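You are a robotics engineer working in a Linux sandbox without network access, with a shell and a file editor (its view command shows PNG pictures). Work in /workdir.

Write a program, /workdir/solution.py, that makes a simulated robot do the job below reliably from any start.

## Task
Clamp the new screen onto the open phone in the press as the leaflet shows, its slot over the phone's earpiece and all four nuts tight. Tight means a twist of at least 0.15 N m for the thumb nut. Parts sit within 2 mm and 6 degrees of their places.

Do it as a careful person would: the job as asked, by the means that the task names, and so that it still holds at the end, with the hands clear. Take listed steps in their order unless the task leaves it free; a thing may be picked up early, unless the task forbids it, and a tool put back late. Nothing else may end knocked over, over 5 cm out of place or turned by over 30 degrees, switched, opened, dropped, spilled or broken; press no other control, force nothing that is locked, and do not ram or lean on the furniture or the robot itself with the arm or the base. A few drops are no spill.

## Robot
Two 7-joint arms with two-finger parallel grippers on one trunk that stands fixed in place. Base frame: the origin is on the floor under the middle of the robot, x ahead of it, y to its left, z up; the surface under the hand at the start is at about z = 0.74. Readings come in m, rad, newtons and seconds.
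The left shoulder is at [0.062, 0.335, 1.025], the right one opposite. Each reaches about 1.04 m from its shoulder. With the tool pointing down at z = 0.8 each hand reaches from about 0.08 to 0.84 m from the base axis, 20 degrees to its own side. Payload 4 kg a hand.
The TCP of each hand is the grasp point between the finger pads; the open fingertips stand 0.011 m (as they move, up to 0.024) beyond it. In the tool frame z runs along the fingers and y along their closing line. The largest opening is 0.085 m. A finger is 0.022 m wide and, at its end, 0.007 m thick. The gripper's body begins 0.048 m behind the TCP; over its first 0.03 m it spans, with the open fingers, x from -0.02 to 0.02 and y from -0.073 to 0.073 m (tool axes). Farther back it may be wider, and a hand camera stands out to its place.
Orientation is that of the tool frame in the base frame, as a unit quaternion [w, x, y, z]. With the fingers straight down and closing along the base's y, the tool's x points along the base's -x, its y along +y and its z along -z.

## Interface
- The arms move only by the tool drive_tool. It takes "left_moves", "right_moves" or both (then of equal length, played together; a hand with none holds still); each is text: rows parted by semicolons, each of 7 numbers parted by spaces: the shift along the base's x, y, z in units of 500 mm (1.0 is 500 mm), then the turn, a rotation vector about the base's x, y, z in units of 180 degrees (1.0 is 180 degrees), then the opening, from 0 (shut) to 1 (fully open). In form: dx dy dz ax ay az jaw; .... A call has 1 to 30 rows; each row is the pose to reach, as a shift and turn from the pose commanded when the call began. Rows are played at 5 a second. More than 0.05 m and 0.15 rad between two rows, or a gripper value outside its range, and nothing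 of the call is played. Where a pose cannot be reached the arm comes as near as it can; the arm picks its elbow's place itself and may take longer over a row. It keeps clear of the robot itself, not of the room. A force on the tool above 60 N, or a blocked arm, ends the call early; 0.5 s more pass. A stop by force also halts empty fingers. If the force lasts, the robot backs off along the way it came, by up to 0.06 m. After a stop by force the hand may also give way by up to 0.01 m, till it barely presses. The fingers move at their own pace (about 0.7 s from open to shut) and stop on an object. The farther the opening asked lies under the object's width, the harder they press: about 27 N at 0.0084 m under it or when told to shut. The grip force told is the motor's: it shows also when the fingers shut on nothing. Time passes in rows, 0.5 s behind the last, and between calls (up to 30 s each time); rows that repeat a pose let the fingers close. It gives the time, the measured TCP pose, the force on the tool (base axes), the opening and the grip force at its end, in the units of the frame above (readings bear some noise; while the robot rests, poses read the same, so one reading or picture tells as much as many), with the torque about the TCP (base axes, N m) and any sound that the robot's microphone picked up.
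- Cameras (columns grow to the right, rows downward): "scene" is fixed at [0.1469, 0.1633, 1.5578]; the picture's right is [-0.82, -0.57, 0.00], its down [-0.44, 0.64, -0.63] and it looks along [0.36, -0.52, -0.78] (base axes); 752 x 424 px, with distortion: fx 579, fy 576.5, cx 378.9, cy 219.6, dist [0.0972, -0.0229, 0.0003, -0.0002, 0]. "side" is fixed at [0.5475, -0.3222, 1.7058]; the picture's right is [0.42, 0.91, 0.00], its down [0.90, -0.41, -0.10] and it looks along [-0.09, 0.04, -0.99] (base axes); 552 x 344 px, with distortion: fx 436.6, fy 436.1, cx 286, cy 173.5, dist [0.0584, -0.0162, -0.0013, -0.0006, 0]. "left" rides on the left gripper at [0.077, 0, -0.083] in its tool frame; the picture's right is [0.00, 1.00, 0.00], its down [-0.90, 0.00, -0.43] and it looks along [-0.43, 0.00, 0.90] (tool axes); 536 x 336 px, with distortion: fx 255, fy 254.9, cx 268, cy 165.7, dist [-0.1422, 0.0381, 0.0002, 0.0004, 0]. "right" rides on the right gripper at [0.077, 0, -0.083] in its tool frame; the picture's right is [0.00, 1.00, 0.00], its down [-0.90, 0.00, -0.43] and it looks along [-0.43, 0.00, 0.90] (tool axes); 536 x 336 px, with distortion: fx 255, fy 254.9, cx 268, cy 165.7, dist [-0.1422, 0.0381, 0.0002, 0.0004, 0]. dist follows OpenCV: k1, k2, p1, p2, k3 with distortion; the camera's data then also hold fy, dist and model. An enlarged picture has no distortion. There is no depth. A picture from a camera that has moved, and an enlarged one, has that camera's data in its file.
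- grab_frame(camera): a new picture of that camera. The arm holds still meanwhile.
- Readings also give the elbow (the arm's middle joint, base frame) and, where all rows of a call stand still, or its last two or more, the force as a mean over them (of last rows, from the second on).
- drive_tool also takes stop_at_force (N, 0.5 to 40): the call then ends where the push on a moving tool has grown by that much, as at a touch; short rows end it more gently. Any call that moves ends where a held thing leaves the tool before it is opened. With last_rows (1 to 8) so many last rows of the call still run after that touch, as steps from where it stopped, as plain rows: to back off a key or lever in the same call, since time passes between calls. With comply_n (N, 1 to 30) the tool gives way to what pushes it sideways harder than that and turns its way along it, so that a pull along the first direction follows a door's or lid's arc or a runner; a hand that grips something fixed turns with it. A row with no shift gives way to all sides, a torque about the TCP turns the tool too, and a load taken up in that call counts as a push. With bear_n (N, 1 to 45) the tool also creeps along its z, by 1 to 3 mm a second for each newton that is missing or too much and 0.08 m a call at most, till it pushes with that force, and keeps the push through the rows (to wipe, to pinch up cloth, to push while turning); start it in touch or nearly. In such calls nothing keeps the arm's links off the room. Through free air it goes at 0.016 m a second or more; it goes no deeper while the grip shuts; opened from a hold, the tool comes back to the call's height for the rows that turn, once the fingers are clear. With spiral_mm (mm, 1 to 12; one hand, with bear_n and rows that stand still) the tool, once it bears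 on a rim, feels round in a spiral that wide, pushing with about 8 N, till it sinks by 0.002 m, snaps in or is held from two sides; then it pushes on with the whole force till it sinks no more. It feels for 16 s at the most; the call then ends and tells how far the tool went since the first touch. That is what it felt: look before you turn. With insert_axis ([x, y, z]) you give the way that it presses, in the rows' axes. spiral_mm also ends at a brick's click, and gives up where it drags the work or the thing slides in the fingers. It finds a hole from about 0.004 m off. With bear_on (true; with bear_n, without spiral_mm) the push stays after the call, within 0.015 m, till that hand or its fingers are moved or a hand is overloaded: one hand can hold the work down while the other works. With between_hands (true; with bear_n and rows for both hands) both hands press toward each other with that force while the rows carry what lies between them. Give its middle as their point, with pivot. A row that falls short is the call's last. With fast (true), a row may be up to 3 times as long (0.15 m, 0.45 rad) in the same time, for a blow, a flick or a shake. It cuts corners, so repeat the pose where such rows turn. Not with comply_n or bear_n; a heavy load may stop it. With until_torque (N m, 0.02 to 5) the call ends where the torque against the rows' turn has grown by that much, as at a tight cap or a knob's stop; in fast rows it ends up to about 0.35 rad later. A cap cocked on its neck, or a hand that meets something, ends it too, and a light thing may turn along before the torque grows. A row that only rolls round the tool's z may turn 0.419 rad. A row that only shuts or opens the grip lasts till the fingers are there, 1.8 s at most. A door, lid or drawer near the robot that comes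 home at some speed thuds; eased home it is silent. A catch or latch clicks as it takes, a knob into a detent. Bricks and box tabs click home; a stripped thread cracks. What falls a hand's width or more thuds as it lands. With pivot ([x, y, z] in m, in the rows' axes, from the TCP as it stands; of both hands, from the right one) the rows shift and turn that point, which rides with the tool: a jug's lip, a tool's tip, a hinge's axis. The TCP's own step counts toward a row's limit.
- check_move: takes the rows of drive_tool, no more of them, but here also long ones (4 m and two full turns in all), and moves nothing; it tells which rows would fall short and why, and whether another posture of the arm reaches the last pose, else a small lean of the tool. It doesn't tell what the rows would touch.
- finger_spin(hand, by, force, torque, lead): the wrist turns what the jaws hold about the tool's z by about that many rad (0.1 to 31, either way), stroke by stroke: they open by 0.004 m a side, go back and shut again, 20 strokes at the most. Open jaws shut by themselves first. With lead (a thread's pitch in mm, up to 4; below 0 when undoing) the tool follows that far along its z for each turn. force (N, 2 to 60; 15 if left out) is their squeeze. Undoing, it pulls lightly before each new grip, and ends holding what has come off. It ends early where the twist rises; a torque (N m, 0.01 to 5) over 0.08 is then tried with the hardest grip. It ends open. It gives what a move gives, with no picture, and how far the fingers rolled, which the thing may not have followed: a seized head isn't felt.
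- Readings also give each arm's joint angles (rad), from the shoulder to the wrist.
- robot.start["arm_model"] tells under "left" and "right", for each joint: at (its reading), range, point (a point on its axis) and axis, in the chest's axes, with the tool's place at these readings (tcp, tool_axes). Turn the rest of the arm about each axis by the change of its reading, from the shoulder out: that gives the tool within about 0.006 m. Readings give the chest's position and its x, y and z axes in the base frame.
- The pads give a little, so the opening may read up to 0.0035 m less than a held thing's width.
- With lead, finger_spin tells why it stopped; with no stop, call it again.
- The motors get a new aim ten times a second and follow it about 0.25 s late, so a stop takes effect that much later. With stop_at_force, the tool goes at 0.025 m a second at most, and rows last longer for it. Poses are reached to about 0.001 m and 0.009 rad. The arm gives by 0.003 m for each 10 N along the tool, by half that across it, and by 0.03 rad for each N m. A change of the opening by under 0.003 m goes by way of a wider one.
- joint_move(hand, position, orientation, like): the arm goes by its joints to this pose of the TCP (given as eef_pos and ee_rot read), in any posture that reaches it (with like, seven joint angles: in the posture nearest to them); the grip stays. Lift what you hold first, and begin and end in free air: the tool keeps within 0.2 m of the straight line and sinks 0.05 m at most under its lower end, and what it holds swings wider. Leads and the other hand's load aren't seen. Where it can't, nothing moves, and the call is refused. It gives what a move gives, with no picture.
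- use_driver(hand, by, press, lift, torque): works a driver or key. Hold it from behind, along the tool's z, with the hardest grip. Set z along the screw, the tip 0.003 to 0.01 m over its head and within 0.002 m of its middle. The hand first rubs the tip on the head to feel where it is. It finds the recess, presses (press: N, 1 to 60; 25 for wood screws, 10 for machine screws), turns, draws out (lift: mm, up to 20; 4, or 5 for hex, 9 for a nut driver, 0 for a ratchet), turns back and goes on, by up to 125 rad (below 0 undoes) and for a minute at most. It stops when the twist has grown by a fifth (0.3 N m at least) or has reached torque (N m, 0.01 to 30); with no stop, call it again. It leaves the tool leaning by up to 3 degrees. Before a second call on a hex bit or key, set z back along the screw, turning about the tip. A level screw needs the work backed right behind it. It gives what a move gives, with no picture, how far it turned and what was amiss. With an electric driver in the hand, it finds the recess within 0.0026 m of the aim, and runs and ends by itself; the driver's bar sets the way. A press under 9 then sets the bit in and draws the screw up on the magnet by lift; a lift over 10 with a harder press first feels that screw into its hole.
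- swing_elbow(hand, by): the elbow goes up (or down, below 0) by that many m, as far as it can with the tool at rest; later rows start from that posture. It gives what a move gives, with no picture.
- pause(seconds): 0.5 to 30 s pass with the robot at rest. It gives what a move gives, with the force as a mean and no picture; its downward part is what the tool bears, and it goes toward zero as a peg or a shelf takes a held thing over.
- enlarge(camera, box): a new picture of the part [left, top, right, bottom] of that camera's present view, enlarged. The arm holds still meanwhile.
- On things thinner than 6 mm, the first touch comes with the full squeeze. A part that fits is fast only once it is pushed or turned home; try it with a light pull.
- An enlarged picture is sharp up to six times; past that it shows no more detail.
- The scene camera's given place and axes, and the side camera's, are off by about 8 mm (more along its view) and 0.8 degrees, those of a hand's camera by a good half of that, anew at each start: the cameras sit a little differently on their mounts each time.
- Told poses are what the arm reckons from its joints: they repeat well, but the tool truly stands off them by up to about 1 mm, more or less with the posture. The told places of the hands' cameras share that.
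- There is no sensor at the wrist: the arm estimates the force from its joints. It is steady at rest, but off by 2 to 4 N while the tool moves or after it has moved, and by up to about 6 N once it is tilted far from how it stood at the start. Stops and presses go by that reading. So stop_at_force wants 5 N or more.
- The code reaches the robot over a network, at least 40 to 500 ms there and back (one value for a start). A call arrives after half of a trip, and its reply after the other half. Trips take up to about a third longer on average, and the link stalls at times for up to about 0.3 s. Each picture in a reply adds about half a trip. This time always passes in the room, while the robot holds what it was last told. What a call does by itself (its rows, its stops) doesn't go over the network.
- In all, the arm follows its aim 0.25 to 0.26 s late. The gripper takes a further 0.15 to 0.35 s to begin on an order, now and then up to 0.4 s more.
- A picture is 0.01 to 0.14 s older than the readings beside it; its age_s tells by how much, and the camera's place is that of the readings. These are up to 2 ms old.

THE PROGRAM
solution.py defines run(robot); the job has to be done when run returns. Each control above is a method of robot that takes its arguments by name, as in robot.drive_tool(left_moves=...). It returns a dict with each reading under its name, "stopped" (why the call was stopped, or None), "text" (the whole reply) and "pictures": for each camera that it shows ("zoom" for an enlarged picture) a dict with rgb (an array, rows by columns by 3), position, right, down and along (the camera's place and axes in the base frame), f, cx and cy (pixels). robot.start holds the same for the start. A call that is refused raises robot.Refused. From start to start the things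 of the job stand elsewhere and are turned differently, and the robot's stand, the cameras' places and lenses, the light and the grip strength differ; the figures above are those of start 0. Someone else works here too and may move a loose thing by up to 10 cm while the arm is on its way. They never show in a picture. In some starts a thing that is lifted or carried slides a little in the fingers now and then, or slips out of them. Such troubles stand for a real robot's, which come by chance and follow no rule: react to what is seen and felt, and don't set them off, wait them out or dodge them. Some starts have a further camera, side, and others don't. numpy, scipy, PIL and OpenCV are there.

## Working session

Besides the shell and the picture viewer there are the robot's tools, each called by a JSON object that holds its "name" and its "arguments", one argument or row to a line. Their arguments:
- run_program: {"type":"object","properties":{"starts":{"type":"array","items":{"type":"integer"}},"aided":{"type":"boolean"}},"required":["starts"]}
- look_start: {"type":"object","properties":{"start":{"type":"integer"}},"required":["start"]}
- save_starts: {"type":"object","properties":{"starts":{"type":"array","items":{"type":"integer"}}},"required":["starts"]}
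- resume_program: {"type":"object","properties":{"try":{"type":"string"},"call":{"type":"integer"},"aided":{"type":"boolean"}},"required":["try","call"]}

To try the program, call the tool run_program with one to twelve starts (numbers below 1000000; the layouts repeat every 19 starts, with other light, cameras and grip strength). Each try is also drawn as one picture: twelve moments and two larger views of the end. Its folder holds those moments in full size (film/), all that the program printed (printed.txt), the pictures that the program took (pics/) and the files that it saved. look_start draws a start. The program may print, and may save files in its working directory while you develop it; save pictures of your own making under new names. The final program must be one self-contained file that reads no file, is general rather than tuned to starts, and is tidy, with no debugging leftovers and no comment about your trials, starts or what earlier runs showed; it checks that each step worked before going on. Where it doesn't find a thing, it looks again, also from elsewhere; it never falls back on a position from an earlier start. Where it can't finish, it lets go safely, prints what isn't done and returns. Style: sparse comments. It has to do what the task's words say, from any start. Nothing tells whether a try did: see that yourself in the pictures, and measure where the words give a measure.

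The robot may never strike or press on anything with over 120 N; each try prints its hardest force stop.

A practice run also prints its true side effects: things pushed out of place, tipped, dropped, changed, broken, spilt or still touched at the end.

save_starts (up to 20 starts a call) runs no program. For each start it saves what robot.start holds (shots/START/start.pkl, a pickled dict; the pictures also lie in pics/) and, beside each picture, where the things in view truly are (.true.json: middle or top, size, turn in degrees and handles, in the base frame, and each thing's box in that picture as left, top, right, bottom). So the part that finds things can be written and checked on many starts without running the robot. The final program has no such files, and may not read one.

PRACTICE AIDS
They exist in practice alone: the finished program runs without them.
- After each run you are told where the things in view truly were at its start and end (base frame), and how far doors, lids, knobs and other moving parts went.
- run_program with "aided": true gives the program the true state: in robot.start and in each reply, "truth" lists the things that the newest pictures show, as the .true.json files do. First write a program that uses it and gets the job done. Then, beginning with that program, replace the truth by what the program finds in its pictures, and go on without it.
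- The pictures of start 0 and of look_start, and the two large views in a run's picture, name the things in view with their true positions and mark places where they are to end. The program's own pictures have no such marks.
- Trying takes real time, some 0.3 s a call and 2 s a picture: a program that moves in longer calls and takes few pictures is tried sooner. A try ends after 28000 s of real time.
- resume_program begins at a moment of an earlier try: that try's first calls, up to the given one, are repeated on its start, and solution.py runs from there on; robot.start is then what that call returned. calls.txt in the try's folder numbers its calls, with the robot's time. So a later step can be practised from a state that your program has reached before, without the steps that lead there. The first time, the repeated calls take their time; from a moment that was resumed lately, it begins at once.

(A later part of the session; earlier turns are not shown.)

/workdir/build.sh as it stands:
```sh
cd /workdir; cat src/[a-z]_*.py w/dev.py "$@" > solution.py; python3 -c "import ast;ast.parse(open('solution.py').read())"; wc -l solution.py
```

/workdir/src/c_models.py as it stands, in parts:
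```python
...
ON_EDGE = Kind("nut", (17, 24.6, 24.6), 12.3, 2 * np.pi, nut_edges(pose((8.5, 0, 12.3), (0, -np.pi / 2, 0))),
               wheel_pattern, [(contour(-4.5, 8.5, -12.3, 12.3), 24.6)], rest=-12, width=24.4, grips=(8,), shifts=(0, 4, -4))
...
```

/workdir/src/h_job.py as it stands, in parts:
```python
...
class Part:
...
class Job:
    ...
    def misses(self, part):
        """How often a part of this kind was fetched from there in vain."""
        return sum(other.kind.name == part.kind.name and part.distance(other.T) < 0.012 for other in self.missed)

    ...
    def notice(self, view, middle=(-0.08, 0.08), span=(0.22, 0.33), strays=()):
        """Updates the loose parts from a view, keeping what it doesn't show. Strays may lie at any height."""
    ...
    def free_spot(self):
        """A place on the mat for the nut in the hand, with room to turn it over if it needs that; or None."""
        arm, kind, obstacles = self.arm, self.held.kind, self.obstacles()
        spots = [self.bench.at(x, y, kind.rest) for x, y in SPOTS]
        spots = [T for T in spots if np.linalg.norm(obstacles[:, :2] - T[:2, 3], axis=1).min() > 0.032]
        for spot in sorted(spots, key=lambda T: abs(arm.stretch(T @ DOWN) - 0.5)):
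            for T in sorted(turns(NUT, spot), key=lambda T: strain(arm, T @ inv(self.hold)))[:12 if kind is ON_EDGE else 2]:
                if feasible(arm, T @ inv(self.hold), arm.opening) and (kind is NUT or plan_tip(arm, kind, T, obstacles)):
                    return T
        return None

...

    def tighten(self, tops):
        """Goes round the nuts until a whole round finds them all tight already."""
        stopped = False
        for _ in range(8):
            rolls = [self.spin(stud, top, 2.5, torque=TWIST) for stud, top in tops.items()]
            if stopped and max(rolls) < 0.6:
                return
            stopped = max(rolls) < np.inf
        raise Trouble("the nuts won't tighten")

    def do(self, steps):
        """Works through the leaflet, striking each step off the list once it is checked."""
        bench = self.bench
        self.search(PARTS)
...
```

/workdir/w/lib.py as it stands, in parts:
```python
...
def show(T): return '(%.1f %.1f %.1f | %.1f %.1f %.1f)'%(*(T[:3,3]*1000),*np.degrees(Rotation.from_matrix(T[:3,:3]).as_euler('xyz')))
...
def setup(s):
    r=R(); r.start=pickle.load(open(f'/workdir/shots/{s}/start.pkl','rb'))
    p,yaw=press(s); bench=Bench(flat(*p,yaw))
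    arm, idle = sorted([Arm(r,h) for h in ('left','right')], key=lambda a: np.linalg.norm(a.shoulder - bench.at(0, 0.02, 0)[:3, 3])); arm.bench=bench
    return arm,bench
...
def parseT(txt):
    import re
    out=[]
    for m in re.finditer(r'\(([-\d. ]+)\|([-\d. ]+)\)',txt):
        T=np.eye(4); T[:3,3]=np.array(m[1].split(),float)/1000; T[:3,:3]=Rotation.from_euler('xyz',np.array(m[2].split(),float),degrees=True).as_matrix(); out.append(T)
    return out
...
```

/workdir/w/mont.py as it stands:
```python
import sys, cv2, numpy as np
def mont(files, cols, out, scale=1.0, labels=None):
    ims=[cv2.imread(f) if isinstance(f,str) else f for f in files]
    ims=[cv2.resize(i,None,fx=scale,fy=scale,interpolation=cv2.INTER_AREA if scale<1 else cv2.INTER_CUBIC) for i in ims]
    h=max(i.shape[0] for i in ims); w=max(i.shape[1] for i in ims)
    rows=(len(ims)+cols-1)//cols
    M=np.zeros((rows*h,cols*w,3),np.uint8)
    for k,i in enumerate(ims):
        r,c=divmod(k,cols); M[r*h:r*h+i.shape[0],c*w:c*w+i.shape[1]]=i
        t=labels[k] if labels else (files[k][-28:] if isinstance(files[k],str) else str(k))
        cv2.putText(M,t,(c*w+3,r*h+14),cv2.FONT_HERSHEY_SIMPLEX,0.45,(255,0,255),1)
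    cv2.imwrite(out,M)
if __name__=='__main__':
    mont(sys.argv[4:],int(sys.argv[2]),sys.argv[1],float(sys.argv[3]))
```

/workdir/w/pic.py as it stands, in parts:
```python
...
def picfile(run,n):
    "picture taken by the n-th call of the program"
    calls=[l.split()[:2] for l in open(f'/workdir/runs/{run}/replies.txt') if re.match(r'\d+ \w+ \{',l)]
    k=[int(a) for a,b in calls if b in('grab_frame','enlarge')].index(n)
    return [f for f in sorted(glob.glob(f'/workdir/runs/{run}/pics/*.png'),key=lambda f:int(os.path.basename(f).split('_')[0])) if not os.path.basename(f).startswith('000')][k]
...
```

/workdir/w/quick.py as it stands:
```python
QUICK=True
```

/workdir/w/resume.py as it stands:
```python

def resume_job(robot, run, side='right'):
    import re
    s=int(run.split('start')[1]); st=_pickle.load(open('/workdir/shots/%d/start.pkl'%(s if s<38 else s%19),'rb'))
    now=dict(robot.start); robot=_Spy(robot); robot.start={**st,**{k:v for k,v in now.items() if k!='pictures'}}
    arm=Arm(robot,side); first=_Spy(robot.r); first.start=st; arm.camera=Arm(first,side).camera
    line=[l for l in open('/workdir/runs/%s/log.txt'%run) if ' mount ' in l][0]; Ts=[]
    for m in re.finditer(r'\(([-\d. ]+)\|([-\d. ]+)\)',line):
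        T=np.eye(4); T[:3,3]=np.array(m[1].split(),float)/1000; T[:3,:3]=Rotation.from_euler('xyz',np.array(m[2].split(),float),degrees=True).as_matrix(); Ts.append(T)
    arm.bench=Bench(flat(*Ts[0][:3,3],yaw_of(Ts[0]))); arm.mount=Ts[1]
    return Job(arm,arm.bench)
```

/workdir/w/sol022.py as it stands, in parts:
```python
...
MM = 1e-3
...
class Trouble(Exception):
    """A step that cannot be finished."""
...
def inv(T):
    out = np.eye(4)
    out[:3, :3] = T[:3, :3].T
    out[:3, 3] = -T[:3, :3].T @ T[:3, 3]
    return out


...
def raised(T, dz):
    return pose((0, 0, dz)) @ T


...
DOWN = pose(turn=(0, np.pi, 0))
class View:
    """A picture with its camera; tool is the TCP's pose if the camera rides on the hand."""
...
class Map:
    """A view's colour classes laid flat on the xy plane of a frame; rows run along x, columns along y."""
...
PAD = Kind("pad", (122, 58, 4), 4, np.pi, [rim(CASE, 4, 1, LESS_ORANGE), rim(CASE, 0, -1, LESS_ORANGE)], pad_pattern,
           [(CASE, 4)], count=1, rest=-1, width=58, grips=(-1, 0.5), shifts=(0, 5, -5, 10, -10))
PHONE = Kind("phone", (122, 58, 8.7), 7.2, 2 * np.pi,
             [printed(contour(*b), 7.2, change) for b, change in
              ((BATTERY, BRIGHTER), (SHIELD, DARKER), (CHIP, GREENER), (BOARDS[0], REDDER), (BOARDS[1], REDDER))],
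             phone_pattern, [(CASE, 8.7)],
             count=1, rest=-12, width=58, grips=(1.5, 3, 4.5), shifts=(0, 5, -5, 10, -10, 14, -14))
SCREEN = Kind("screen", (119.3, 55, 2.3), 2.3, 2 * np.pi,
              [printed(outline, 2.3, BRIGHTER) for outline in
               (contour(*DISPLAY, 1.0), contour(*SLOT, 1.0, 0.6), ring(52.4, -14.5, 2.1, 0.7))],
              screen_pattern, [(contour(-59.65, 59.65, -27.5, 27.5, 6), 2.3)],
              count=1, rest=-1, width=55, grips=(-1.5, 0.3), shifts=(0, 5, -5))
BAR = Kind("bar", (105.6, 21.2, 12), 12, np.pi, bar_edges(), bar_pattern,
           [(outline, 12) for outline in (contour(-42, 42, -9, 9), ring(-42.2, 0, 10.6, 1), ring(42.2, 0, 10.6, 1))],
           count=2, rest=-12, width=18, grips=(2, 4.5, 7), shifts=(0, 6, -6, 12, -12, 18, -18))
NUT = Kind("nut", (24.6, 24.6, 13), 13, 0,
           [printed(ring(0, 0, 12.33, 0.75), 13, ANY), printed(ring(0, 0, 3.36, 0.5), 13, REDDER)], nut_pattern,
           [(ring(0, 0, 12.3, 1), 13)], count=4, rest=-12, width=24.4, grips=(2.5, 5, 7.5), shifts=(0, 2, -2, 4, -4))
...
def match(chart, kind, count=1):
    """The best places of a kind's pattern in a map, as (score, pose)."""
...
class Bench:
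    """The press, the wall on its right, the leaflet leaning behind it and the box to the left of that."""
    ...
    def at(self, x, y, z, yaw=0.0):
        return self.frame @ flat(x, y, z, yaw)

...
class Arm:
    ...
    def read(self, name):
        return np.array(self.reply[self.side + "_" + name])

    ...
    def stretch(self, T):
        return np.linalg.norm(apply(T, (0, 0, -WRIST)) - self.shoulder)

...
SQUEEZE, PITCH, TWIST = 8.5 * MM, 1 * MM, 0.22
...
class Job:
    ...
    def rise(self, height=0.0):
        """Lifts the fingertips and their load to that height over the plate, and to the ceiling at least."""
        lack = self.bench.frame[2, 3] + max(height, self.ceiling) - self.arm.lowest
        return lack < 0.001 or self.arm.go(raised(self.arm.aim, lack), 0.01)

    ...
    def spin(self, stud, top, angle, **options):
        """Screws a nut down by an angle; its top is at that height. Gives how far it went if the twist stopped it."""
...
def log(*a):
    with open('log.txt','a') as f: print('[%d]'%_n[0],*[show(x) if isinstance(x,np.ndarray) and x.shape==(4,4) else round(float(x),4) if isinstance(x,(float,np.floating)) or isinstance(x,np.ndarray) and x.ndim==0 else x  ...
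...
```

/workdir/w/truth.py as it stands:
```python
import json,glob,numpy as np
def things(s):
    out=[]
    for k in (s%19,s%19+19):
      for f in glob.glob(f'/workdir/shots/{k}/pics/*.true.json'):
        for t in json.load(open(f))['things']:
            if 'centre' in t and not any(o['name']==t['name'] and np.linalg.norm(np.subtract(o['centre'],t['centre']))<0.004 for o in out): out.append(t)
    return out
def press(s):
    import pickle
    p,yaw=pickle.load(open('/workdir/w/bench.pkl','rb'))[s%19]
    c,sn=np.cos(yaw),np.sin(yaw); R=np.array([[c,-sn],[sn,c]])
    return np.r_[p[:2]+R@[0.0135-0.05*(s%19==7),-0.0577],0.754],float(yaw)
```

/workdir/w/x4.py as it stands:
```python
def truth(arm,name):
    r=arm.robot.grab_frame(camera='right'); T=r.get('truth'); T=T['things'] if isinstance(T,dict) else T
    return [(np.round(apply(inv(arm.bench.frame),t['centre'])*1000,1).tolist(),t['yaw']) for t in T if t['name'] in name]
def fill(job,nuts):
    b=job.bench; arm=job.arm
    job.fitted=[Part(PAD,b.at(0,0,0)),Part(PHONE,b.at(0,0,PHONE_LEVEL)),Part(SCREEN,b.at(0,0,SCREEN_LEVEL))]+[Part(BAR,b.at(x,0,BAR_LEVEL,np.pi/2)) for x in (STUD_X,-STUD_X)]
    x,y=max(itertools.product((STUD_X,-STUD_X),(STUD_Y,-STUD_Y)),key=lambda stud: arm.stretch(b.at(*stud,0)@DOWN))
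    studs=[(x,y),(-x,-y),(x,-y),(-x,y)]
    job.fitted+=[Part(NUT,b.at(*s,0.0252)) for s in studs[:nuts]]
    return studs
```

```bash
cd /workdir && sed -E 's/ d\([^)]*\)//g' runs/023_start45/log.txt | cut -c1-220
```

```text
[3]   notice nut 2 [0.88, 0.84, 0.84, 0.73, 0.72, 0.65] (-146.5 24.9 -12.0 | 0.0 0.0 9.9) (-105.0 262.6 -15.2 | 0.0 0.0 -8.9)
[3] install nut 852.1
[6]   notice nut 2 [0.71, 0.7] (-146.5 25.4 -12.0 | 0.0 0.0 10.1)
[6]  grasp 0.002 (0.0 -0.0 26.5 | 180.0 0.0 -0.0) 0.0324
[9]  low look 0.8971 (-147.7 25.4 -11.2 | -0.1 0.1 -2.4) HUB
[9]  tip (-140.1 16.4 13.4 | 180.0 -49.0 130.1) (-160.6 40.8 20.6 | 180.0 41.0 130.1)
[17]  tip grip 0.0248 29.2 (-0.2 0.0 0.2 | -0.0 -0.2 -0.0)
[20]  tip end None 0.0248 (4.5 0.5 5.1 | 0.1 -0.0 -0.1) [ 1.442  1.107  1.     2.103 -0.44   0.335  1.901]
[22] install nut 897.3
[27]   notice nut 2 [0.48, 0.25] EDGE(-145.6 26.2 -12.0 | 0.0 0.0 130.3)
[27]  grasp 0.3764 (-0.0 0.0 32.0 | 180.0 0.0 180.0) 0.0324
[30]  low look 0.8125 (-145.7 26.6 -12.0 | 0.0 -0.2 129.8) EDGE
[30]  tip None None
[33]  closed 0.0248 24.6 (0.5 -0.2 32.2 | 179.7 -0.0 179.9)
[34]  hold 0.68 (0.3 -0.4 32.5 | -180.0 0.2 179.8) (0.2 -0.4 -0.4 | 0.0 -0.2 0.2)
[36]  hold 0.8646 (0.3 -0.3 32.6 | -180.0 -0.2 179.9) (-0.0 0.1 -0.1 | -0.0 0.4 -0.0)
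[36]  spot (-160.0 220.0 -12.0 | 0.0 0.0 -90.0)
[40] install nut 940.8
[44]   notice nut 2 [0.85, 0.84, 0.57, 0.29] (-105.0 261.5 -12.0 | 0.0 0.0 -0.3) EDGE(-158.9 219.1 -12.0 | 0.0 0.0 -89.8)
[44]  grasp 0.2601 (-0.0 0.0 32.0 | 180.0 0.0 180.0) 0.0324
[47]  low look 0.9048 (-159.0 219.4 -12.0 | 0.0 -0.3 -90.1) EDGE
[47]  tip None None
[52]  closed 0.0248 29.2 (-0.4 0.0 32.4 | -179.9 0.1 179.8)
[53]  hold 1.0 (-0.8 0.6 32.5 | 180.0 0.3 -179.6) (0.3 0.6 -0.1 | -0.0 -0.2 -0.4)
[55]  hold 0.9273 (-1.0 1.0 32.7 | 179.9 0.1 -179.6) (0.2 0.4 -0.3 | -0.0 0.3 -0.0)
[55]  spot (-160.0 220.0 -12.0 | 0.0 0.0 150.0)
[59] install nut 979.0
[63]   notice nut 2 [0.8, 0.8, 0.53, 0.25] (-104.8 260.5 -12.0 | 0.0 0.0 -2.0) EDGE(-157.9 219.8 -12.0 | 0.0 0.0 150.6)
[63]  grasp 0.4039 (-0.0 0.0 32.0 | 180.0 0.0 180.0) 0.0324
[66]  low look 0.8571 (-158.3 220.2 -12.2 | 0.0 -0.2 150.2) EDGE
[66]  tip (-142.6 211.2 13.7 | 180.0 41.0 -29.8) (-170.0 226.9 25.8 | 180.0 -49.0 -29.8)
[74]  tip grip 0.0248 24.0 (-0.2 -0.0 -0.2 | 0.2 0.1 0.0)
[77]  tip end None 0.0248 (-7.5 -0.1 6.6 | -0.0 0.0 0.1) [ 1.702  1.175  0.901  1.833  0.08   0.483 -1.78 ]
[79] install nut 1015.0
[84]   notice nut 2 [0.87, 0.86, 0.58] (-105.5 260.5 -13.5 | 0.0 0.0 0.1) (-157.9 220.0 -12.0 | 0.0 0.0 150.2)
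[84]  grasp 0.0352 (0.0 0.0 26.5 | 180.0 0.0 15.0) 0.0324
[87]  low look 0.8929 (-105.3 257.9 -12.0 | -16.8 0.1 0.1) 
[90]  closed 0.0258 26.4 (0.3 0.1 26.4 | 180.0 -0.1 15.1)
[91]  hold 0.2885 (1.0 0.0 24.8 | -176.7 4.5 178.6) (-0.7 0.0 1.6 | 3.3 -4.4 1.4)
[93]  hold 0.375 (-2.8 0.8 25.2 | -179.9 29.9 179.8) (3.2 0.8 1.2 | 0.1 -29.8 0.2)
[93]  spot (-120.0 150.0 -12.0 | 0.0 0.0 -150.0)
[97] install nut 1051.3
[101]   notice nut 2 [0.89, 0.88, 0.88, 0.87] (-119.9 145.8 -12.0 | 0.0 0.0 -150.0) (-157.9 220.4 -12.0 | 0.0 0.0 150.2)
[101]  grasp 0.0009 (-0.0 0.0 26.5 | 180.0 0.0 180.0) 0.0324
[104]  low look 1.0 (-119.7 146.3 -11.7 | -0.1 -0.1 0.1) 
[107]  closed 0.0248 24.2 (0.0 -0.1 26.3 | 180.0 0.0 179.8)
[108]  hold 0.8889 (-0.2 0.4 26.2 | -179.4 0.1 -180.0) (0.2 0.4 0.1 | 0.6 -0.1 -0.0)
[110]  hold 0.9524 (-0.3 0.5 26.1 | -179.2 0.0 -180.0) (0.1 0.1 0.1 | 0.2 0.0 -0.0)
[112]  local press 0.4825 (-0.1 0.1 -0.0 | -0.0 -0.0 0.0)
[112]  hold 0.9167 (0.0 -0.1 26.2 | -179.0 0.1 -180.0) (-0.3 -0.7 -0.1 | 0.2 -0.1 -0.0)
[116]  hold 0.9535 (0.1 0.6 25.9 | -178.9 0.1 -180.0) (-0.1 0.7 0.3 | 0.1 -0.0 0.0)
[117]  down True 0.0019 0.0343 (-0.1 0.2 1.9 | -0.1 0.1 0.1) [ 1.1  1.5 -1.2]
[119]  hold 0.8667 (0.1 0.4 25.9 | -179.0 0.0 -180.0) (-0.0 -0.2 -0.0 | -0.0 0.1 0.0)
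[123]  hold 0.8409 (0.0 0.3 25.8 | -178.9 0.0 -180.0) (0.1 -0.1 0.1 | 0.0 -0.0 0.0)
[124]  down False 0.0011 0.0334 (-0.3 -0.4 1.1 | -0.1 0.2 0.1) [0.  1.3 4.9]
[128]  seated 0.9405 (0.2 0.6 0.3 | 0.1 -0.2 0.0)
[133] top 0.0444
[133] install nut 1096.3
[137]   notice nut 1 [0.89, 0.85] (-157.9 220.3 -12.0 | 0.0 0.0 150.2)
[137]  grasp 0.0747 (-0.0 -0.0 26.5 | -180.0 0.0 -150.0) 0.0324
[140]  low look 0.9762 (-157.7 220.2 -11.8 | -0.3 -0.0 0.1) 
[143]  closed 0.0248 24.2 (0.2 -0.3 26.3 | 179.8 -0.0 -150.2)
[144]  hold 0.9286 (0.3 -0.0 25.8 | -179.4 -0.3 -180.0) (-0.1 -0.0 0.5 | 0.6 0.1 -0.0)
[146]  hold 0.9479 (-0.1 0.1 25.9 | -179.1 0.0 -180.0) (0.4 0.1 -0.1 | 0.3 -0.3 0.0)
[148]  local press 0.6422 (0.5 -0.3 -0.0 | 0.0 0.0 0.1)
[148]  hold 0.9302 (0.1 0.5 26.4 | -179.0 0.2 -180.0) (-0.2 0.4 -0.5 | 0.1 -0.1 0.0)
[152]  hold 0.9318 (0.1 0.2 25.9 | -178.9 -0.2 -180.0) (-0.0 -0.2 0.5 | 0.1 0.4 -0.0)
[153]  down False 0.0007 0.0332 (0.2 -0.3 0.7 | 0.1 0.3 0.1) [-1.1 -0.1  5.7]
[157]  seated 0.9048 (0.5 -0.2 0.6 | -0.1 -0.3 -0.0)
[163] top 0.0442
```

View /workdir/runs/023_start45/film.png

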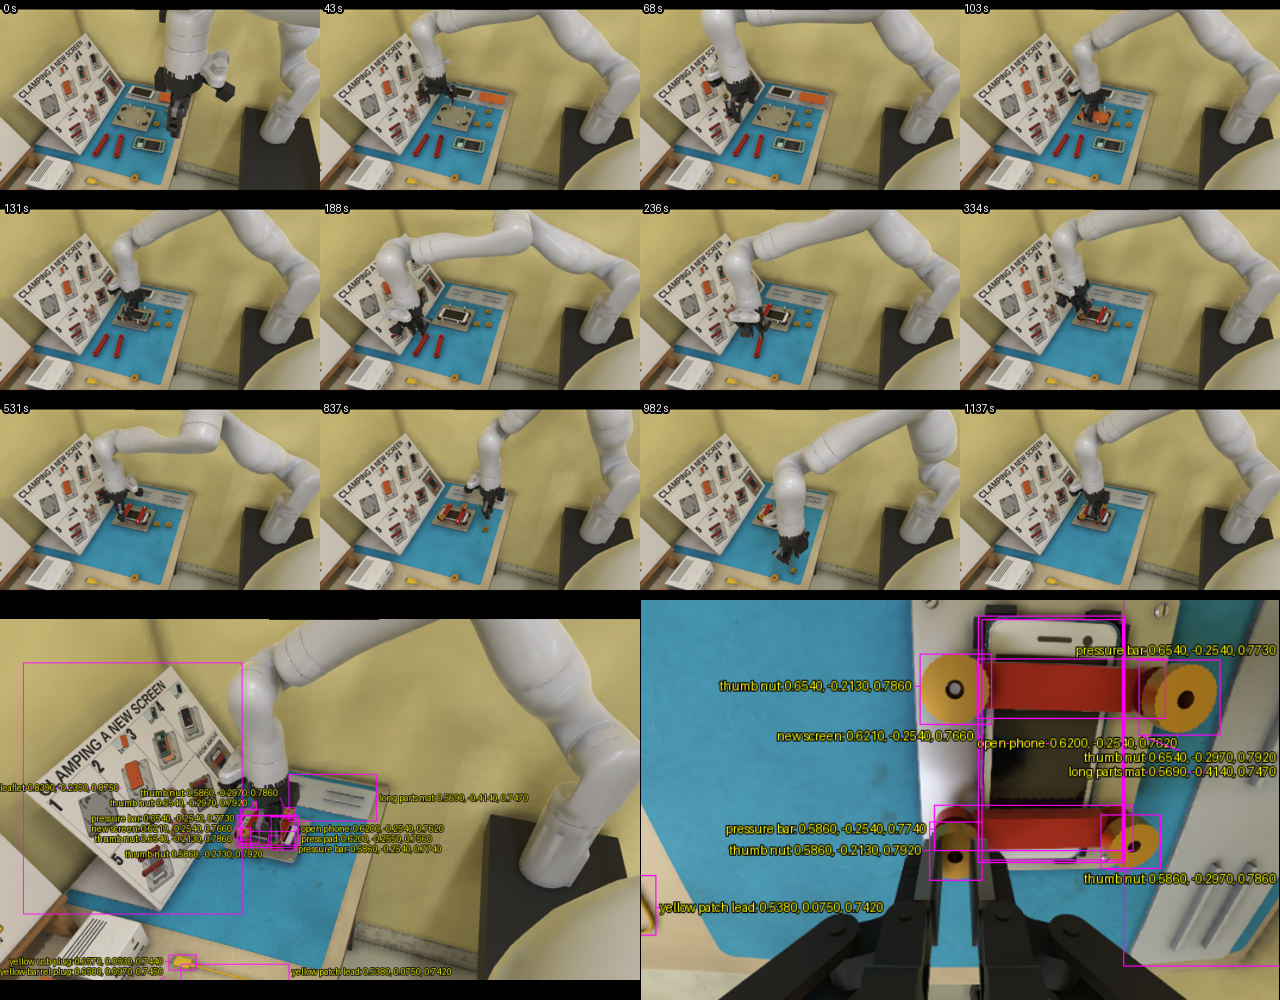

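```bash
cd /workdir && grep -E 'spin' runs/022_start51/log.txt | tail -30 | cut -c1-200; grep -E 'finger_spin' runs/022_start51/replies.txt | tail -28 | head -8 | cut -c1-520; ls runs/023_start45/pics | head -80 | tr '\n' ' '; cat w/pic.py w/t5.py
```

```text
[448]  spin 15.0796 {} None 15.08 0.0308
[461]  spin 7.2161 {} it turns too hard, or the strokes slip, at about 0.23 N m 6.51 0.0295
[474]  spin 2.5 {'torque': 0.22} the twist at the wrist rose to the torque asked for 1.92 0.0282
[481]  spin 2.5 {'torque': 0.22} the twist at the wrist rose to the torque asked for 0.035 0.0291
[487]  spin 2.5 {'torque': 0.22} None 2.496 0.0286
[493]  spin 2.5 {'torque': 0.22} the twist at the wrist rose to the torque asked for 0.192 0.0288
[500]  spin 2.5 {'torque': 0.22} the twist at the wrist rose to the torque asked for 0.524 0.0285
[506]  spin 2.5 {'torque': 0.22} the twist at the wrist rose to the torque asked for 0.035 0.0289
[512]  spin 2.5 {'torque': 0.22} the twist at the wrist rose to the torque asked for 0.017 0.0288
[518]  spin 2.5 {'torque': 0.22} the twist at the wrist rose to the torque asked for 0.209 0.0292
[525]  spin 2.5 {'torque': 0.22} the twist at the wrist rose to the torque asked for 1.065 0.029
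[532]  spin 2.5 {'torque': 0.22} the twist at the wrist rose to the torque asked for 0.035 0.0287
[538]  spin 2.5 {'torque': 0.22} the twist at the wrist rose to the torque asked for 0.035 0.0292
[544]  spin 2.5 {'torque': 0.22} the twist at the wrist rose to the torque asked for 0.384 0.0283
[550]  spin 2.5 {'torque': 0.22} the twist at the wrist rose to the torque asked for 2.007 0.0286
[557]  spin 2.5 {'torque': 0.22} None 2.496 0.0282
[563]  spin 2.5 {'torque': 0.22} the twist at the wrist rose to the torque asked for 0.035 0.0286
[569]  spin 2.5 {'torque': 0.22} the twist at the wrist rose to the torque asked for 0.227 0.0286
[575]  spin 2.5 {'torque': 0.22} the twist at the wrist rose to the torque asked for 2.269 0.0294
[583]  spin 2.5 {'torque': 0.22} the twist at the wrist rose to the torque asked for 0.035 0.0284
[589]  spin 2.5 {'torque': 0.22} the twist at the wrist rose to the torque asked for 0.035 0.0286
[595]  spin 2.5 {'torque': 0.22} the twist at the wrist rose to the torque asked for 0.297 0.0287
[601]  spin 2.5 {'torque': 0.22} the twist at the wrist rose to the torque asked for 2.059 0.0292
[609]  spin 2.5 {'torque': 0.22} the twist at the wrist rose to the torque asked for 0.035 0.0288
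[616]  spin 2.5 {'torque': 0.22} the twist at the wrist rose to the torque asked for 0.017 0.0285
[622]  spin 2.5 {'torque': 0.22} the twist at the wrist rose to the torque asked for 0.297 0.0288
[628]  spin 2.5 {'torque': 0.22} the twist at the wrist rose to the torque asked for 0.541 0.0288
[634]  spin 2.5 {'torque': 0.22} the twist at the wrist rose to the torque asked for 0.035 0.0288
[640]  spin 2.5 {'torque': 0.22} the twist at the wrist rose to the torque asked for 0.035 0.0288
[646]  spin 2.5 {'torque': 0.22} the twist at the wrist rose to the torque asked for 0.314 0.0291
474 finger_spin {'hand': 'right', 'by': 2.5, 'lead': 1.0, 'torque': 0.22} | the twist at the wrist rose to the torque asked for | t: 1435.0 / left_eef_pos: [0.27, 0.3405, 1.0834] / left_ee_rot: [0.0, -0.425, 0.905, 0.0] / left_contact_force: [1.1, -0.5, -1.2] / left_mean force: [1.3, -0.43, -1.17] / left_wrist_torque: [0.26, 0.46, -0.05] / left_opening: 0.0851 / left_grasp_force: 0.0 / left_joint angles: [0.38, -0.269, 0.309, 1.951, 0.082, 1.447, 2.169] / left_elbow: [-0.04, 0.376, 1.431] / right_eef_pos: [0.5538, 
481 finger_spin {'hand': 'right', 'by': 2.5, 'lead': 1.0, 'torque': 0.22} | the twist at the wrist rose to the torque asked for | t: 1458.1 / left_eef_pos: [0.27, 0.3405, 1.0834] / left_ee_rot: [0.0, -0.425, 0.905, 0.0] / left_contact_force: [0.2, -0.1, -1.5] / left_mean force: [0.28, -0.05, -1.5] / left_wrist_torque: [0.1, 0.15, -0.01] / left_opening: 0.0851 / left_grasp_force: 0.0 / left_joint angles: [0.38, -0.269, 0.309, 1.951, 0.082, 1.447, 2.169] / left_elbow: [-0.04, 0.376, 1.431] / right_eef_pos: [0.4855, -
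487 finger_spin {'hand': 'right', 'by': 2.5, 'lead': 1.0, 'torque': 0.22} | None | t: 1475.2 / left_eef_pos: [0.27, 0.3404, 1.0834] / left_ee_rot: [0.0, -0.425, 0.905, 0.0] / left_contact_force: [1.0, -0.6, -0.4] / left_mean force: [1.05, -0.51, -0.67] / left_wrist_torque: [0.28, 0.27, 0.0] / left_opening: 0.0851 / left_grasp_force: 0.1 / left_joint angles: [0.38, -0.269, 0.309, 1.951, 0.082, 1.447, 2.169] / left_elbow: [-0.04, 0.376, 1.431] / right_eef_pos: [0.554, -0.3129, 0.8054] / right_ee_rot: [0.0, 0.778, -0.
493 finger_spin {'hand': 'right', 'by': 2.5, 'lead': 1.0, 'torque': 0.22} | the twist at the wrist rose to the torque asked for | t: 1500.2 / left_eef_pos: [0.27, 0.3405, 1.0834] / left_ee_rot: [0.0, -0.425, 0.905, 0.0] / left_contact_force: [1.3, 0.6, -0.9] / left_mean force: [1.52, 0.27, -1.07] / left_wrist_torque: [0.14, 0.45, -0.11] / left_opening: 0.0851 / left_grasp_force: 0.1 / left_joint angles: [0.38, -0.269, 0.309, 1.951, 0.082, 1.447, 2.169] / left_elbow: [-0.04, 0.376, 1.431] / right_eef_pos: [0.4855, -
500 finger_spin {'hand': 'right', 'by': 2.5, 'lead': 1.0, 'torque': 0.22} | the twist at the wrist rose to the torque asked for | t: 1522.8 / left_eef_pos: [0.27, 0.3405, 1.0834] / left_ee_rot: [0.0, -0.425, 0.905, 0.0] / left_contact_force: [0.8, -0.5, -1.6] / left_mean force: [0.59, -0.29, -1.48] / left_wrist_torque: [0.2, 0.29, -0.18] / left_opening: 0.0851 / left_grasp_force: 0.0 / left_joint angles: [0.38, -0.269, 0.309, 1.951, 0.082, 1.447, 2.169] / left_elbow: [-0.04, 0.376, 1.431] / right_eef_pos: [0.5542, 
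506 finger_spin {'hand': 'right', 'by': 2.5, 'lead': 1.0, 'torque': 0.22} | the twist at the wrist rose to the torque asked for | t: 1541.9 / left_eef_pos: [0.27, 0.3405, 1.0834] / left_ee_rot: [0.0, -0.425, 0.905, 0.0] / left_contact_force: [0.5, -0.4, -1.3] / left_mean force: [0.46, -0.31, -1.17] / left_wrist_torque: [0.22, 0.26, 0.0] / left_opening: 0.0851 / left_grasp_force: 0.0 / left_joint angles: [0.38, -0.269, 0.309, 1.951, 0.082, 1.447, 2.169] / left_elbow: [-0.04, 0.376, 1.431] / right_eef_pos: [0.4859, -
512 finger_spin {'hand': 'right', 'by': 2.5, 'lead': 1.0, 'torque': 0.22} | the twist at the wrist rose to the torque asked for | t: 1561.3 / left_eef_pos: [0.27, 0.3404, 1.0834] / left_ee_rot: [0.0, -0.425, 0.905, 0.0] / left_contact_force: [-0.1, -0.1, -1.5] / left_mean force: [-0.02, -0.13, -1.47] / left_wrist_torque: [0.14, 0.21, -0.1] / left_opening: 0.0851 / left_grasp_force: 0.1 / left_joint angles: [0.38, -0.269, 0.309, 1.951, 0.082, 1.447, 2.169] / left_elbow: [-0.04, 0.376, 1.431] / right_eef_pos: [0.5542
518 finger_spin {'hand': 'right', 'by': 2.5, 'lead': 1.0, 'torque': 0.22} | the twist at the wrist rose to the torque asked for | t: 1580.0 / left_eef_pos: [0.27, 0.3404, 1.0834] / left_ee_rot: [0.0, -0.425, 0.905, 0.0] / left_contact_force: [0.9, -0.5, -1.7] / left_mean force: [0.86, -0.57, -1.7] / left_wrist_torque: [0.19, 0.22, -0.11] / left_opening: 0.0851 / left_grasp_force: 0.1 / left_joint angles: [0.38, -0.269, 0.309, 1.951, 0.082, 1.447, 2.169] / left_elbow: [-0.04, 0.376, 1.431] / right_eef_pos: [0.4858, 
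361_zoom.json 361_zoom.png 364_right.json 364_right.png 367_right.json 367_right.png 370_zoom.json 370_zoom.png 389_right.json 389_right.png 392_zoom.json 392_zoom.png 396_zoom.json 396_zoom.png 398_zoom.json 398_zoom.png 407_right.json 407_right.png 410_zoom.json 410_zoom.png 416_zoom.json 416_zoom.png 418_zoom.json 418_zoom.png 427_right.json 427_right.png 430_zoom.json 430_zoom.png 448_right.json 448_right.png 451_zoom.json 451_zoom.png 456_zoom.json 456_zoom.png 458_zoom.json 458_zoom.png 466_right.json 466_right.png 469_zoom.json 469_zoom.png 473_zoom.json 473_zoom.png 475_zoom.json 475_zoom.png 477_zoom.json 477_zoom.png 481_zoom.json 481_zoom.png 484_zoom.json 484_zoom.png 488_zoom.json 488_zoom.png 494_zoom.json 494_zoom.png 503_right.json 503_right.png 506_zoom.json 506_zoom.png 510_zoom.json 510_zoom.png 512_zoom.json 512_zoom.png 514_zoom.json 514_zoom.png 518_zoom.json 518_zoom.png 523_zoom.json 523_zoom.png import glob,os,json,cv2,numpy as np,re
def picfile(run,n):
    "picture taken by the n-th call of the program"
    calls=[l.split()[:2] for l in open(f'/workdir/runs/{run}/replies.txt') if re.match(r'\d+ \w+ \{',l)]
    k=[int(a) for a,b in calls if b in('grab_frame','enlarge')].index(n)
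    return [f for f in sorted(glob.glob(f'/workdir/runs/{run}/pics/*.png'),key=lambda f:int(os.path.basename(f).split('_')[0])) if not os.path.basename(f).startswith('000')][k]
if __name__=='__main__':
    import sys
    ims=[]
    for a in sys.argv[1:]:
        run,ns=a.split(':')
        for n in ns.split(','):
            im=cv2.resize(cv2.imread(picfile(run,int(n))),(536,336)); cv2.putText(im,f'{run} {n}',(5,18),0,0.55,(255,255,255),2); ims.append(im)
    while len(ims)%3: ims.append(0*ims[0])
    cv2.imwrite('/workdir/w/a.png',np.vstack([np.hstack(ims[i:i+3]) for i in range(0,len(ims),3)]))
exec(open('/workdir/w/lib.py').read())
res={k.name:([],[]) for k in (PAD,PHONE,SCREEN,BAR,NUT)}
t0=time.time()
for s in (0,1,2,3,6,7,8,10,11,12):
    F,m,V=pickle.load(open(f'runs/015_start{s}/survey.pkl','rb')); tp=truth_parts(s)
    best={}
    for vi,d in enumerate(V):
        v=mkview(d); c=Map(v,F,(-0.27,-0.24),(0.13,0.4),1.5*MM)
        for kind,n in ((PAD,2),(PHONE,2),(SCREEN,2),(BAR,3),(NUT,6)):
            for sc,T in match(c,kind,count=n):
                if sc<0.25: continue
                T=raised(T,-kind.face)
                opts=[T]+([T@flat(0,0,0,np.pi)] if kind is SCREEN else [])
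                P,ag,_=max((fit(kind,[v],o,(3,3,5,1,1,4),(4,2.5,1.5,1)) for o in opts),key=lambda f:f[1])
                dd=[(np.linalg.norm((Q-T)[:2,3]),i) for i,(k,Q) in enumerate(tp) if k is kind]; dist,i=min(dd)
                if dist<0.012:
                    Q=tp[i][1]; e=(P-Q)[:3,3]*1000; ey=np.degrees((yaw_of(P)-yaw_of(Q)+kind.period/2)%kind.period-kind.period/2) if kind.period else 0
                    best.setdefault(i,[]).append((round(sc,2),round(ag,2),*np.round(e,1),round(ey,1)))
                else: res[kind.name][1].append((round(sc,2),round(ag,2),s,vi,round(dist*1000)))
    for i,(k,Q) in enumerate(tp): res[k.name][0].append((s,max(best.get(i,[(0,0)]),key=lambda b:b[0]+b[1]),len(best.get(i,[]))))
print(time.time()-t0)
for n,(a,b) in res.items():
    print(n)
    for x in sorted(a,key=lambda x:x[1][0]+x[1][1])[:10]: print('   ',x[0],[float(y) for y in x[1]],x[2])
    print('  false',[(float(x[0]),float(x[1]),*x[2:]) for x in sorted(b,key=lambda x:-x[0]-x[1])[:6]])
```

```bash
cd /workdir && for r in runs/022_start*; do echo $r $(grep -E "spin 2.5" $r/log.txt | awk '{printf "%s%.1f ", ($0 ~ /twist/ ? "" : "!"), $(NF-1)}'); done
```

```text
runs/022_start11 !2.5 !2.5 1.7 !2.5 0.0 0.0 0.0 2.0 0.0 0.0 0.0 0.4
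runs/022_start40 0.7 2.1 2.1 1.9 0.3 0.4 0.0 0.0
runs/022_start41 1.7 2.0 1.2 1.2 0.3 1.2 0.2 0.3 0.3 0.0 0.0 0.4
runs/022_start43 !2.5 0.0 !2.5 1.9 0.7 0.2 1.5 0.0 0.3 0.2 0.0 0.0
runs/022_start44 !2.5 1.8 1.9 1.6 0.0 0.0 0.0 0.0 0.0 0.0 0.0 0.0
runs/022_start45
runs/022_start51 1.9 0.0 !2.5 0.2 0.5 0.0 0.0 0.2 1.1 0.0 0.0 0.4 2.0 !2.5 0.0 0.2 2.3 0.0 0.0 0.3 2.1 0.0 0.0 0.3 0.5 0.0 0.0 0.3
runs/022_start52 1.9 1.6 2.0 !2.5 0.0 0.0 1.0 0.7 0.0 0.5 0.0 0.0
runs/022_start54
runs/022_start55 !2.5 !2.5 !2.5 !2.5 0.8 0.0 1.2 0.8 0.0 0.0 0.0 0.0
runs/022_start56 1.6 1.2 2.1 1.6 0.0 0.3 0.0 0.0
runs/022_start65 1.2 1.6 2.3 1.2 0.0 0.0 0.0 0.0
```

```bash
cd /workdir && cat > w/x6.py <<'E'
def run(robot):
    job=resume_job(robot,'022_start51'); arm=job.arm; b=job.bench
    studs=fill(job,4)
    def yaws():
        job.rise(0.07); t=truth(arm,('thumb nut',))
        return [[(c[2],y) for c,y in t if np.hypot(c[0]-s[0]*1000,c[1]-s[1]*1000)<10] for s in studs]
    try:
        log(yaws())
        for force in (15,15,40,40,40):
            for s in studs[:2] if force==15 else studs:
                job.spin(s,0.038,2.5,torque=TWIST,force=force); log(yaws())
    except Exception: log(_tb.format_exc())
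E
sh build.sh w/quick.py w/resume.py w/x4.py w/x6.py; sed -n '540,551p' runs/022_start51/calls.txt
```

```text
1555 solution.py
540 1647.0 s drive_tool
541 1648.3 s joint_move
542 1649.3 s drive_tool
543 1651.3 s drive_tool
544 1664.8 s finger_spin
545 1666.0 s drive_tool
546 1667.2 s drive_tool
547 1669.0 s joint_move
548 1670.0 s drive_tool
549 1672.0 s drive_tool
550 1697.7 s finger_spin
551 1698.8 s drive_tool
```

{"name": "resume_program", "arguments": {
  "try": "022_start51",
  "call": 544,
  "aided": true
}}

```text
start 51: the program ran to its end; ended at 2063 s after 121 calls; force stops 0; side effects: none; picture: runs/024_start51/film.png
truly, at the start (base frame, m): press pad middle [0.391, -0.508, 0.755], turned -87.0 degrees; open phone middle [0.379, -0.162, 0.746], turned 117.0 degrees; new screen middle [0.543, -0.504, 0.754], turned -91.0 degrees; pressure bar middle [0.568, -0.174, 0.748], turned 37.0 degrees; pressure bar middle [0.486, -0.233, 0.748], turned 93.0 degrees; thumb nut middle [0.35, -0.314, 0.749], turned 24.0 degrees; thumb nut middle [0.611, -0.419, 0.749], turned -101.0 degrees; thumb nut middle [0.362, -0.368, 0.749], turned -95.0 degrees; thumb nut middle [0.489, -0.083, 0.747], turned -115.0 degrees; yellow patch lead middle [0.438, -0.025, 0.742]; long parts mat middle [0.467, -0.506, 0.747], turned -89.0 degrees; white patch lead middle [0.439, 0.083, 0.742]; yellow barrel plug middle [0.558, -0.003, 0.745], turned -90.0 degrees; yellow usb plug middle [0.557, -0.047, 0.744], turned -90.0 degrees; white usb plug middle [0.557, 0.061, 0.744], turned -90.0 degrees; blue patch lead middle [0.438, 0.191, 0.743]
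truly, at the end (base frame, m): press pad middle [0.52, -0.355, 0.756], turned -90.0 degrees; open phone middle [0.52, -0.354, 0.762], turned -90.0 degrees; new screen middle [0.52, -0.355, 0.766], turned -90.0 degrees; pressure bar middle [0.554, -0.354, 0.773], turned -90.0 degrees; pressure bar middle [0.486, -0.355, 0.773], turned -90.0 degrees; thumb nut middle [0.554, -0.397, 0.786], turned -10.0 degrees; thumb nut middle [0.486, -0.397, 0.786], turned -71.0 degrees; thumb nut middle [0.486, -0.313, 0.786], turned 170.0 degrees; thumb nut middle [0.554, -0.313, 0.786], turned -153.0 degrees; long parts mat middle [0.467, -0.506, 0.747], turned -89.0 degrees; leaflet middle [0.739, -0.335, 0.875], turned -90.0 degrees; yellow usb plug middle [0.557, -0.047, 0.744], turned -90.0 degrees; yellow patch lead middle [0.438, -0.025, 0.742]; blue patch lead middle [0.438, 0.191, 0.743]; yellow barrel plug middle [0.558, -0.003, 0.745], turned -90.0 degrees
```

```bash
cd /workdir; cut -c1-200 runs/024_start51/log.txt; grep finger_spin runs/024_start51/replies.txt | head -3 | cut -c1-200
```

```text
[2] [[(32.2, -8.0)], [(32.2, 169.0)], [(32.2, -152.0)], [(32.2, -46.0)]]
[7]  spin 2.5 {'torque': 0.22, 'force': 15} the twist at the wrist rose to the torque asked for 0.384 0.0285
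[9] [[(32.2, -8.0)], [(32.2, 169.0)], [(32.2, -152.0)], [(32.2, -46.0)]]
[14]  spin 2.5 {'torque': 0.22, 'force': 15} the twist at the wrist rose to the torque asked for 0.035 0.0283
[16] [[(32.2, -8.0)], [(32.2, 170.0)], [(32.2, -152.0)], [(32.2, -46.0)]]
[21]  spin 2.5 {'torque': 0.22, 'force': 15} the twist at the wrist rose to the torque asked for 0.384 0.029
[23] [[(32.2, -8.0)], [(32.2, 170.0)], [(32.2, -152.0)], [(32.2, -46.0)]]
[29]  spin 2.5 {'torque': 0.22, 'force': 15} the twist at the wrist rose to the torque asked for 0.035 0.0288
[31] [[(32.2, -8.0)], [(32.2, 170.0)], [(32.2, -152.0)], [(32.2, -46.0)]]
[37]  spin 2.5 {'torque': 0.22, 'force': 40} the twist at the wrist rose to the torque asked for 1.065 0.0288
[39] [[(32.2, -8.0)], [(32.2, 170.0)], [(32.2, -152.0)], [(32.2, -46.0)]]
[44]  spin 2.5 {'torque': 0.22, 'force': 40} the twist at the wrist rose to the torque asked for 0.035 0.0283
[46] [[(32.2, -8.0)], [(32.2, 170.0)], [(32.2, -152.0)], [(32.2, -46.0)]]
[51]  spin 2.5 {'torque': 0.22, 'force': 40} the twist at the wrist rose to the torque asked for 0.017 0.0284
[53] [[(32.2, -8.0)], [(32.2, 170.0)], [(32.2, -152.0)], [(32.2, -46.0)]]
[58]  spin 2.5 {'torque': 0.22, 'force': 40} None 2.496 0.0287
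[60] [[(32.2, -8.0)], [(32.2, 170.0)], [(32.2, -152.0)], [(32.2, -71.0)]]
[65]  spin 2.5 {'torque': 0.22, 'force': 40} the twist at the wrist rose to the torque asked for 2.077 0.0286
[67] [[(32.2, -9.0)], [(32.2, 170.0)], [(32.2, -152.0)], [(32.2, -71.0)]]
[73]  spin 2.5 {'torque': 0.22, 'force': 40} the twist at the wrist rose to the torque asked for 1.902 0.0264
[75] [[(32.2, -9.0)], [(32.2, 170.0)], [(32.2, -152.0)], [(32.2, -71.0)]]
[80]  spin 2.5 {'torque': 0.22, 'force': 40} the twist at the wrist rose to the torque asked for 0.035 0.0285
[82] [[(32.2, -9.0)], [(32.2, 170.0)], [(32.2, -152.0)], [(32.2, -71.0)]]
[87]  spin 2.5 {'torque': 0.22, 'force': 40} the twist at the wrist rose to the torque asked for 0.297 0.0289
[89] [[(32.2, -9.0)], [(32.2, 170.0)], [(32.2, -152.0)], [(32.2, -71.0)]]
[97]  spin 2.5 {'torque': 0.22, 'force': 40} the twist at the wrist rose to the torque asked for 1.065 0.0285
[99] [[(32.2, -10.0)], [(32.2, 170.0)], [(32.2, -152.0)], [(32.2, -71.0)]]
[105]  spin 2.5 {'torque': 0.22, 'force': 40} the twist at the wrist rose to the torque asked for 0.035 0.0288
[107] [[(32.2, -10.0)], [(32.2, 170.0)], [(32.2, -152.0)], [(32.2, -71.0)]]
[112]  spin 2.5 {'torque': 0.22, 'force': 40} the twist at the wrist rose to the torque asked for 0.035 0.028
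[114] [[(32.2, -10.0)], [(32.2, 170.0)], [(32.2, -153.0)], [(32.2, -71.0)]]
[119]  spin 2.5 {'torque': 0.22, 'force': 40} the twist at the wrist rose to the torque asked for 0.314 0.0285
[121] [[(32.2, -10.0)], [(32.2, 170.0)], [(32.2, -153.0)], [(32.2, -71.0)]]
7 finger_spin {'hand': 'right', 'by': 2.5, 'lead': 1.0, 'torque': 0.22, 'force': 15} | the twist at the wrist rose to the torque asked for | t: 1686.8 / left_eef_pos: [0.2701, 0.3406, 1.0832] / left_e
14 finger_spin {'hand': 'right', 'by': 2.5, 'lead': 1.0, 'torque': 0.22, 'force': 15} | the twist at the wrist rose to the torque asked for | t: 1707.4 / left_eef_pos: [0.2701, 0.3406, 1.0832] / left_
21 finger_spin {'hand': 'right', 'by': 2.5, 'lead': 1.0, 'torque': 0.22, 'force': 15} | the twist at the wrist rose to the torque asked for | t: 1728.2 / left_eef_pos: [0.2701, 0.3406, 1.0832] / left_
```

```bash
cd /workdir && python3 - <<'E'
p='src/h_job.py'; s=open(p).read()
i=s.index('    def tighten('); j=s.index('    def do(')
s=s[:i]+'''    def tighten(self, tops):
        """Goes round the nuts until each resists the twist, and again, since one nut shifts the others' load."""
        for repeat in range(3):
            rolls = {}
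            for stud in list(tops) * 6:
                if rolls.get(stud, np.inf) == np.inf:
                    rolls[stud] = self.spin(stud, tops[stud], 2.5, torque=TWIST)
            if max(rolls.values()) == np.inf:
                raise Trouble("a nut won't tighten")
            if repeat and max(rolls.values()) < 0.6:
                break

'''+s[j:]
s=s.replace('''for spot in sorted(spots, key=lambda T: abs(arm.stretch(T @ DOWN) - 0.5)):''','''for spot in sorted(spots, key=lambda T: (self.misses(Part(kind, T)), abs(arm.stretch(T @ DOWN) - 0.5))):''')
open(p,'w').write(s)
E
cat > w/t15.py <<'E'
exec(open('/workdir/w/lib.py').read())
from pic import picfile
def rawview(run,n,mount):
    f=picfile(run,n); d=json.load(open(f[:-3]+'json')); d['rgb']=cv2.imread(f)[:,:,::-1]
    return View(d,None,None,mount)
line=[l for l in open('runs/022_start45/log.txt') if ' mount ' in l][0]; F,mount=parseT(line)
arm,_=setup(45%19); b=Bench(F); arm.bench=b
for n in (3,25,27,42,44,61,63):
    try: v=rawview('023_start45',n,mount)
    except ValueError: continue
    job=Job(arm,b); job.fitted=[Part(k,F) for k in (PAD,PHONE,SCREEN,BAR,BAR)]+[Part(NUT,b.at(0.0342,0.042,0.025)),Part(NUT,b.at(-0.0342,-0.042,0.025))]
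    t=time.time(); job.notice(v,strays=[NUT]); print(n,time.time()-t)
    c=Map(v,raised(F,ON_EDGE.rest+ON_EDGE.face),(-0.3,-0.25),(0.14,0.41),1.5*MM)
    print([(round(s,2),show(inv(F)@T)) for s,T in match(c,ON_EDGE,3)])
E
grep -nE 'grab|enlarge' runs/023_start45/replies.txt | cut -d' ' -f1,2 | head -16 | tr '\n' ' '; python3 w/t15.py; python3 w/pic.py 023_start45:27,30,44,47,63,66
```

```text
3:3 grab_frame 6:6 grab_frame 9:9 enlarge 27:27 grab_frame 30:30 enlarge 34:34 enlarge 36:36 enlarge 44:44 grab_frame 47:47 enlarge 53:53 enlarge 55:55 enlarge 63:63 grab_frame 66:66 enlarge 84:84 grab_frame 87:87 enlarge 91:91 enlarge   notice nut 0 [0.0]
3 1.5335264205932617
[(1.0, '(-49.5 -55.0 -12.0 | 0.0 0.0 150.0)'), (0.18, '(-60.0 -71.5 -12.0 | 0.0 0.0 140.0)'), (0.14, '(-33.0 -44.5 -12.0 | 0.0 0.0 105.0)')]
  notice nut 1 [0.8, 0.77] (-147.2 25.5 -14.4 | 0.0 0.0 -4.9)
27 1.364192247390747
[(1.0, '(-147.0 30.5 -12.0 | 0.0 0.0 45.0)'), (0.08, '(-136.5 14.0 -12.0 | 0.0 0.0 40.0)'), (0.0, '(-147.0 -173.5 -12.0 | 0.0 0.0 100.0)')]
  notice nut 0 []
44 1.7481350898742676
[(0.98, '(-195.0 63.5 -12.0 | 0.0 0.0 5.0)'), (0.82, '(-166.5 80.0 -12.0 | 0.0 0.0 45.0)'), (0.81, '(-159.0 60.5 -12.0 | 0.0 0.0 -20.0)')]
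  notice nut 0 [0.18, 0.09]
63 2.8599319458007812
[(0.64, '(-145.5 183.5 -12.0 | 0.0 0.0 45.0)'), (0.63, '(-171.0 183.5 -12.0 | 0.0 0.0 125.0)'), (0.63, '(-148.5 152.0 -12.0 | 0.0 0.0 135.0)')]
```

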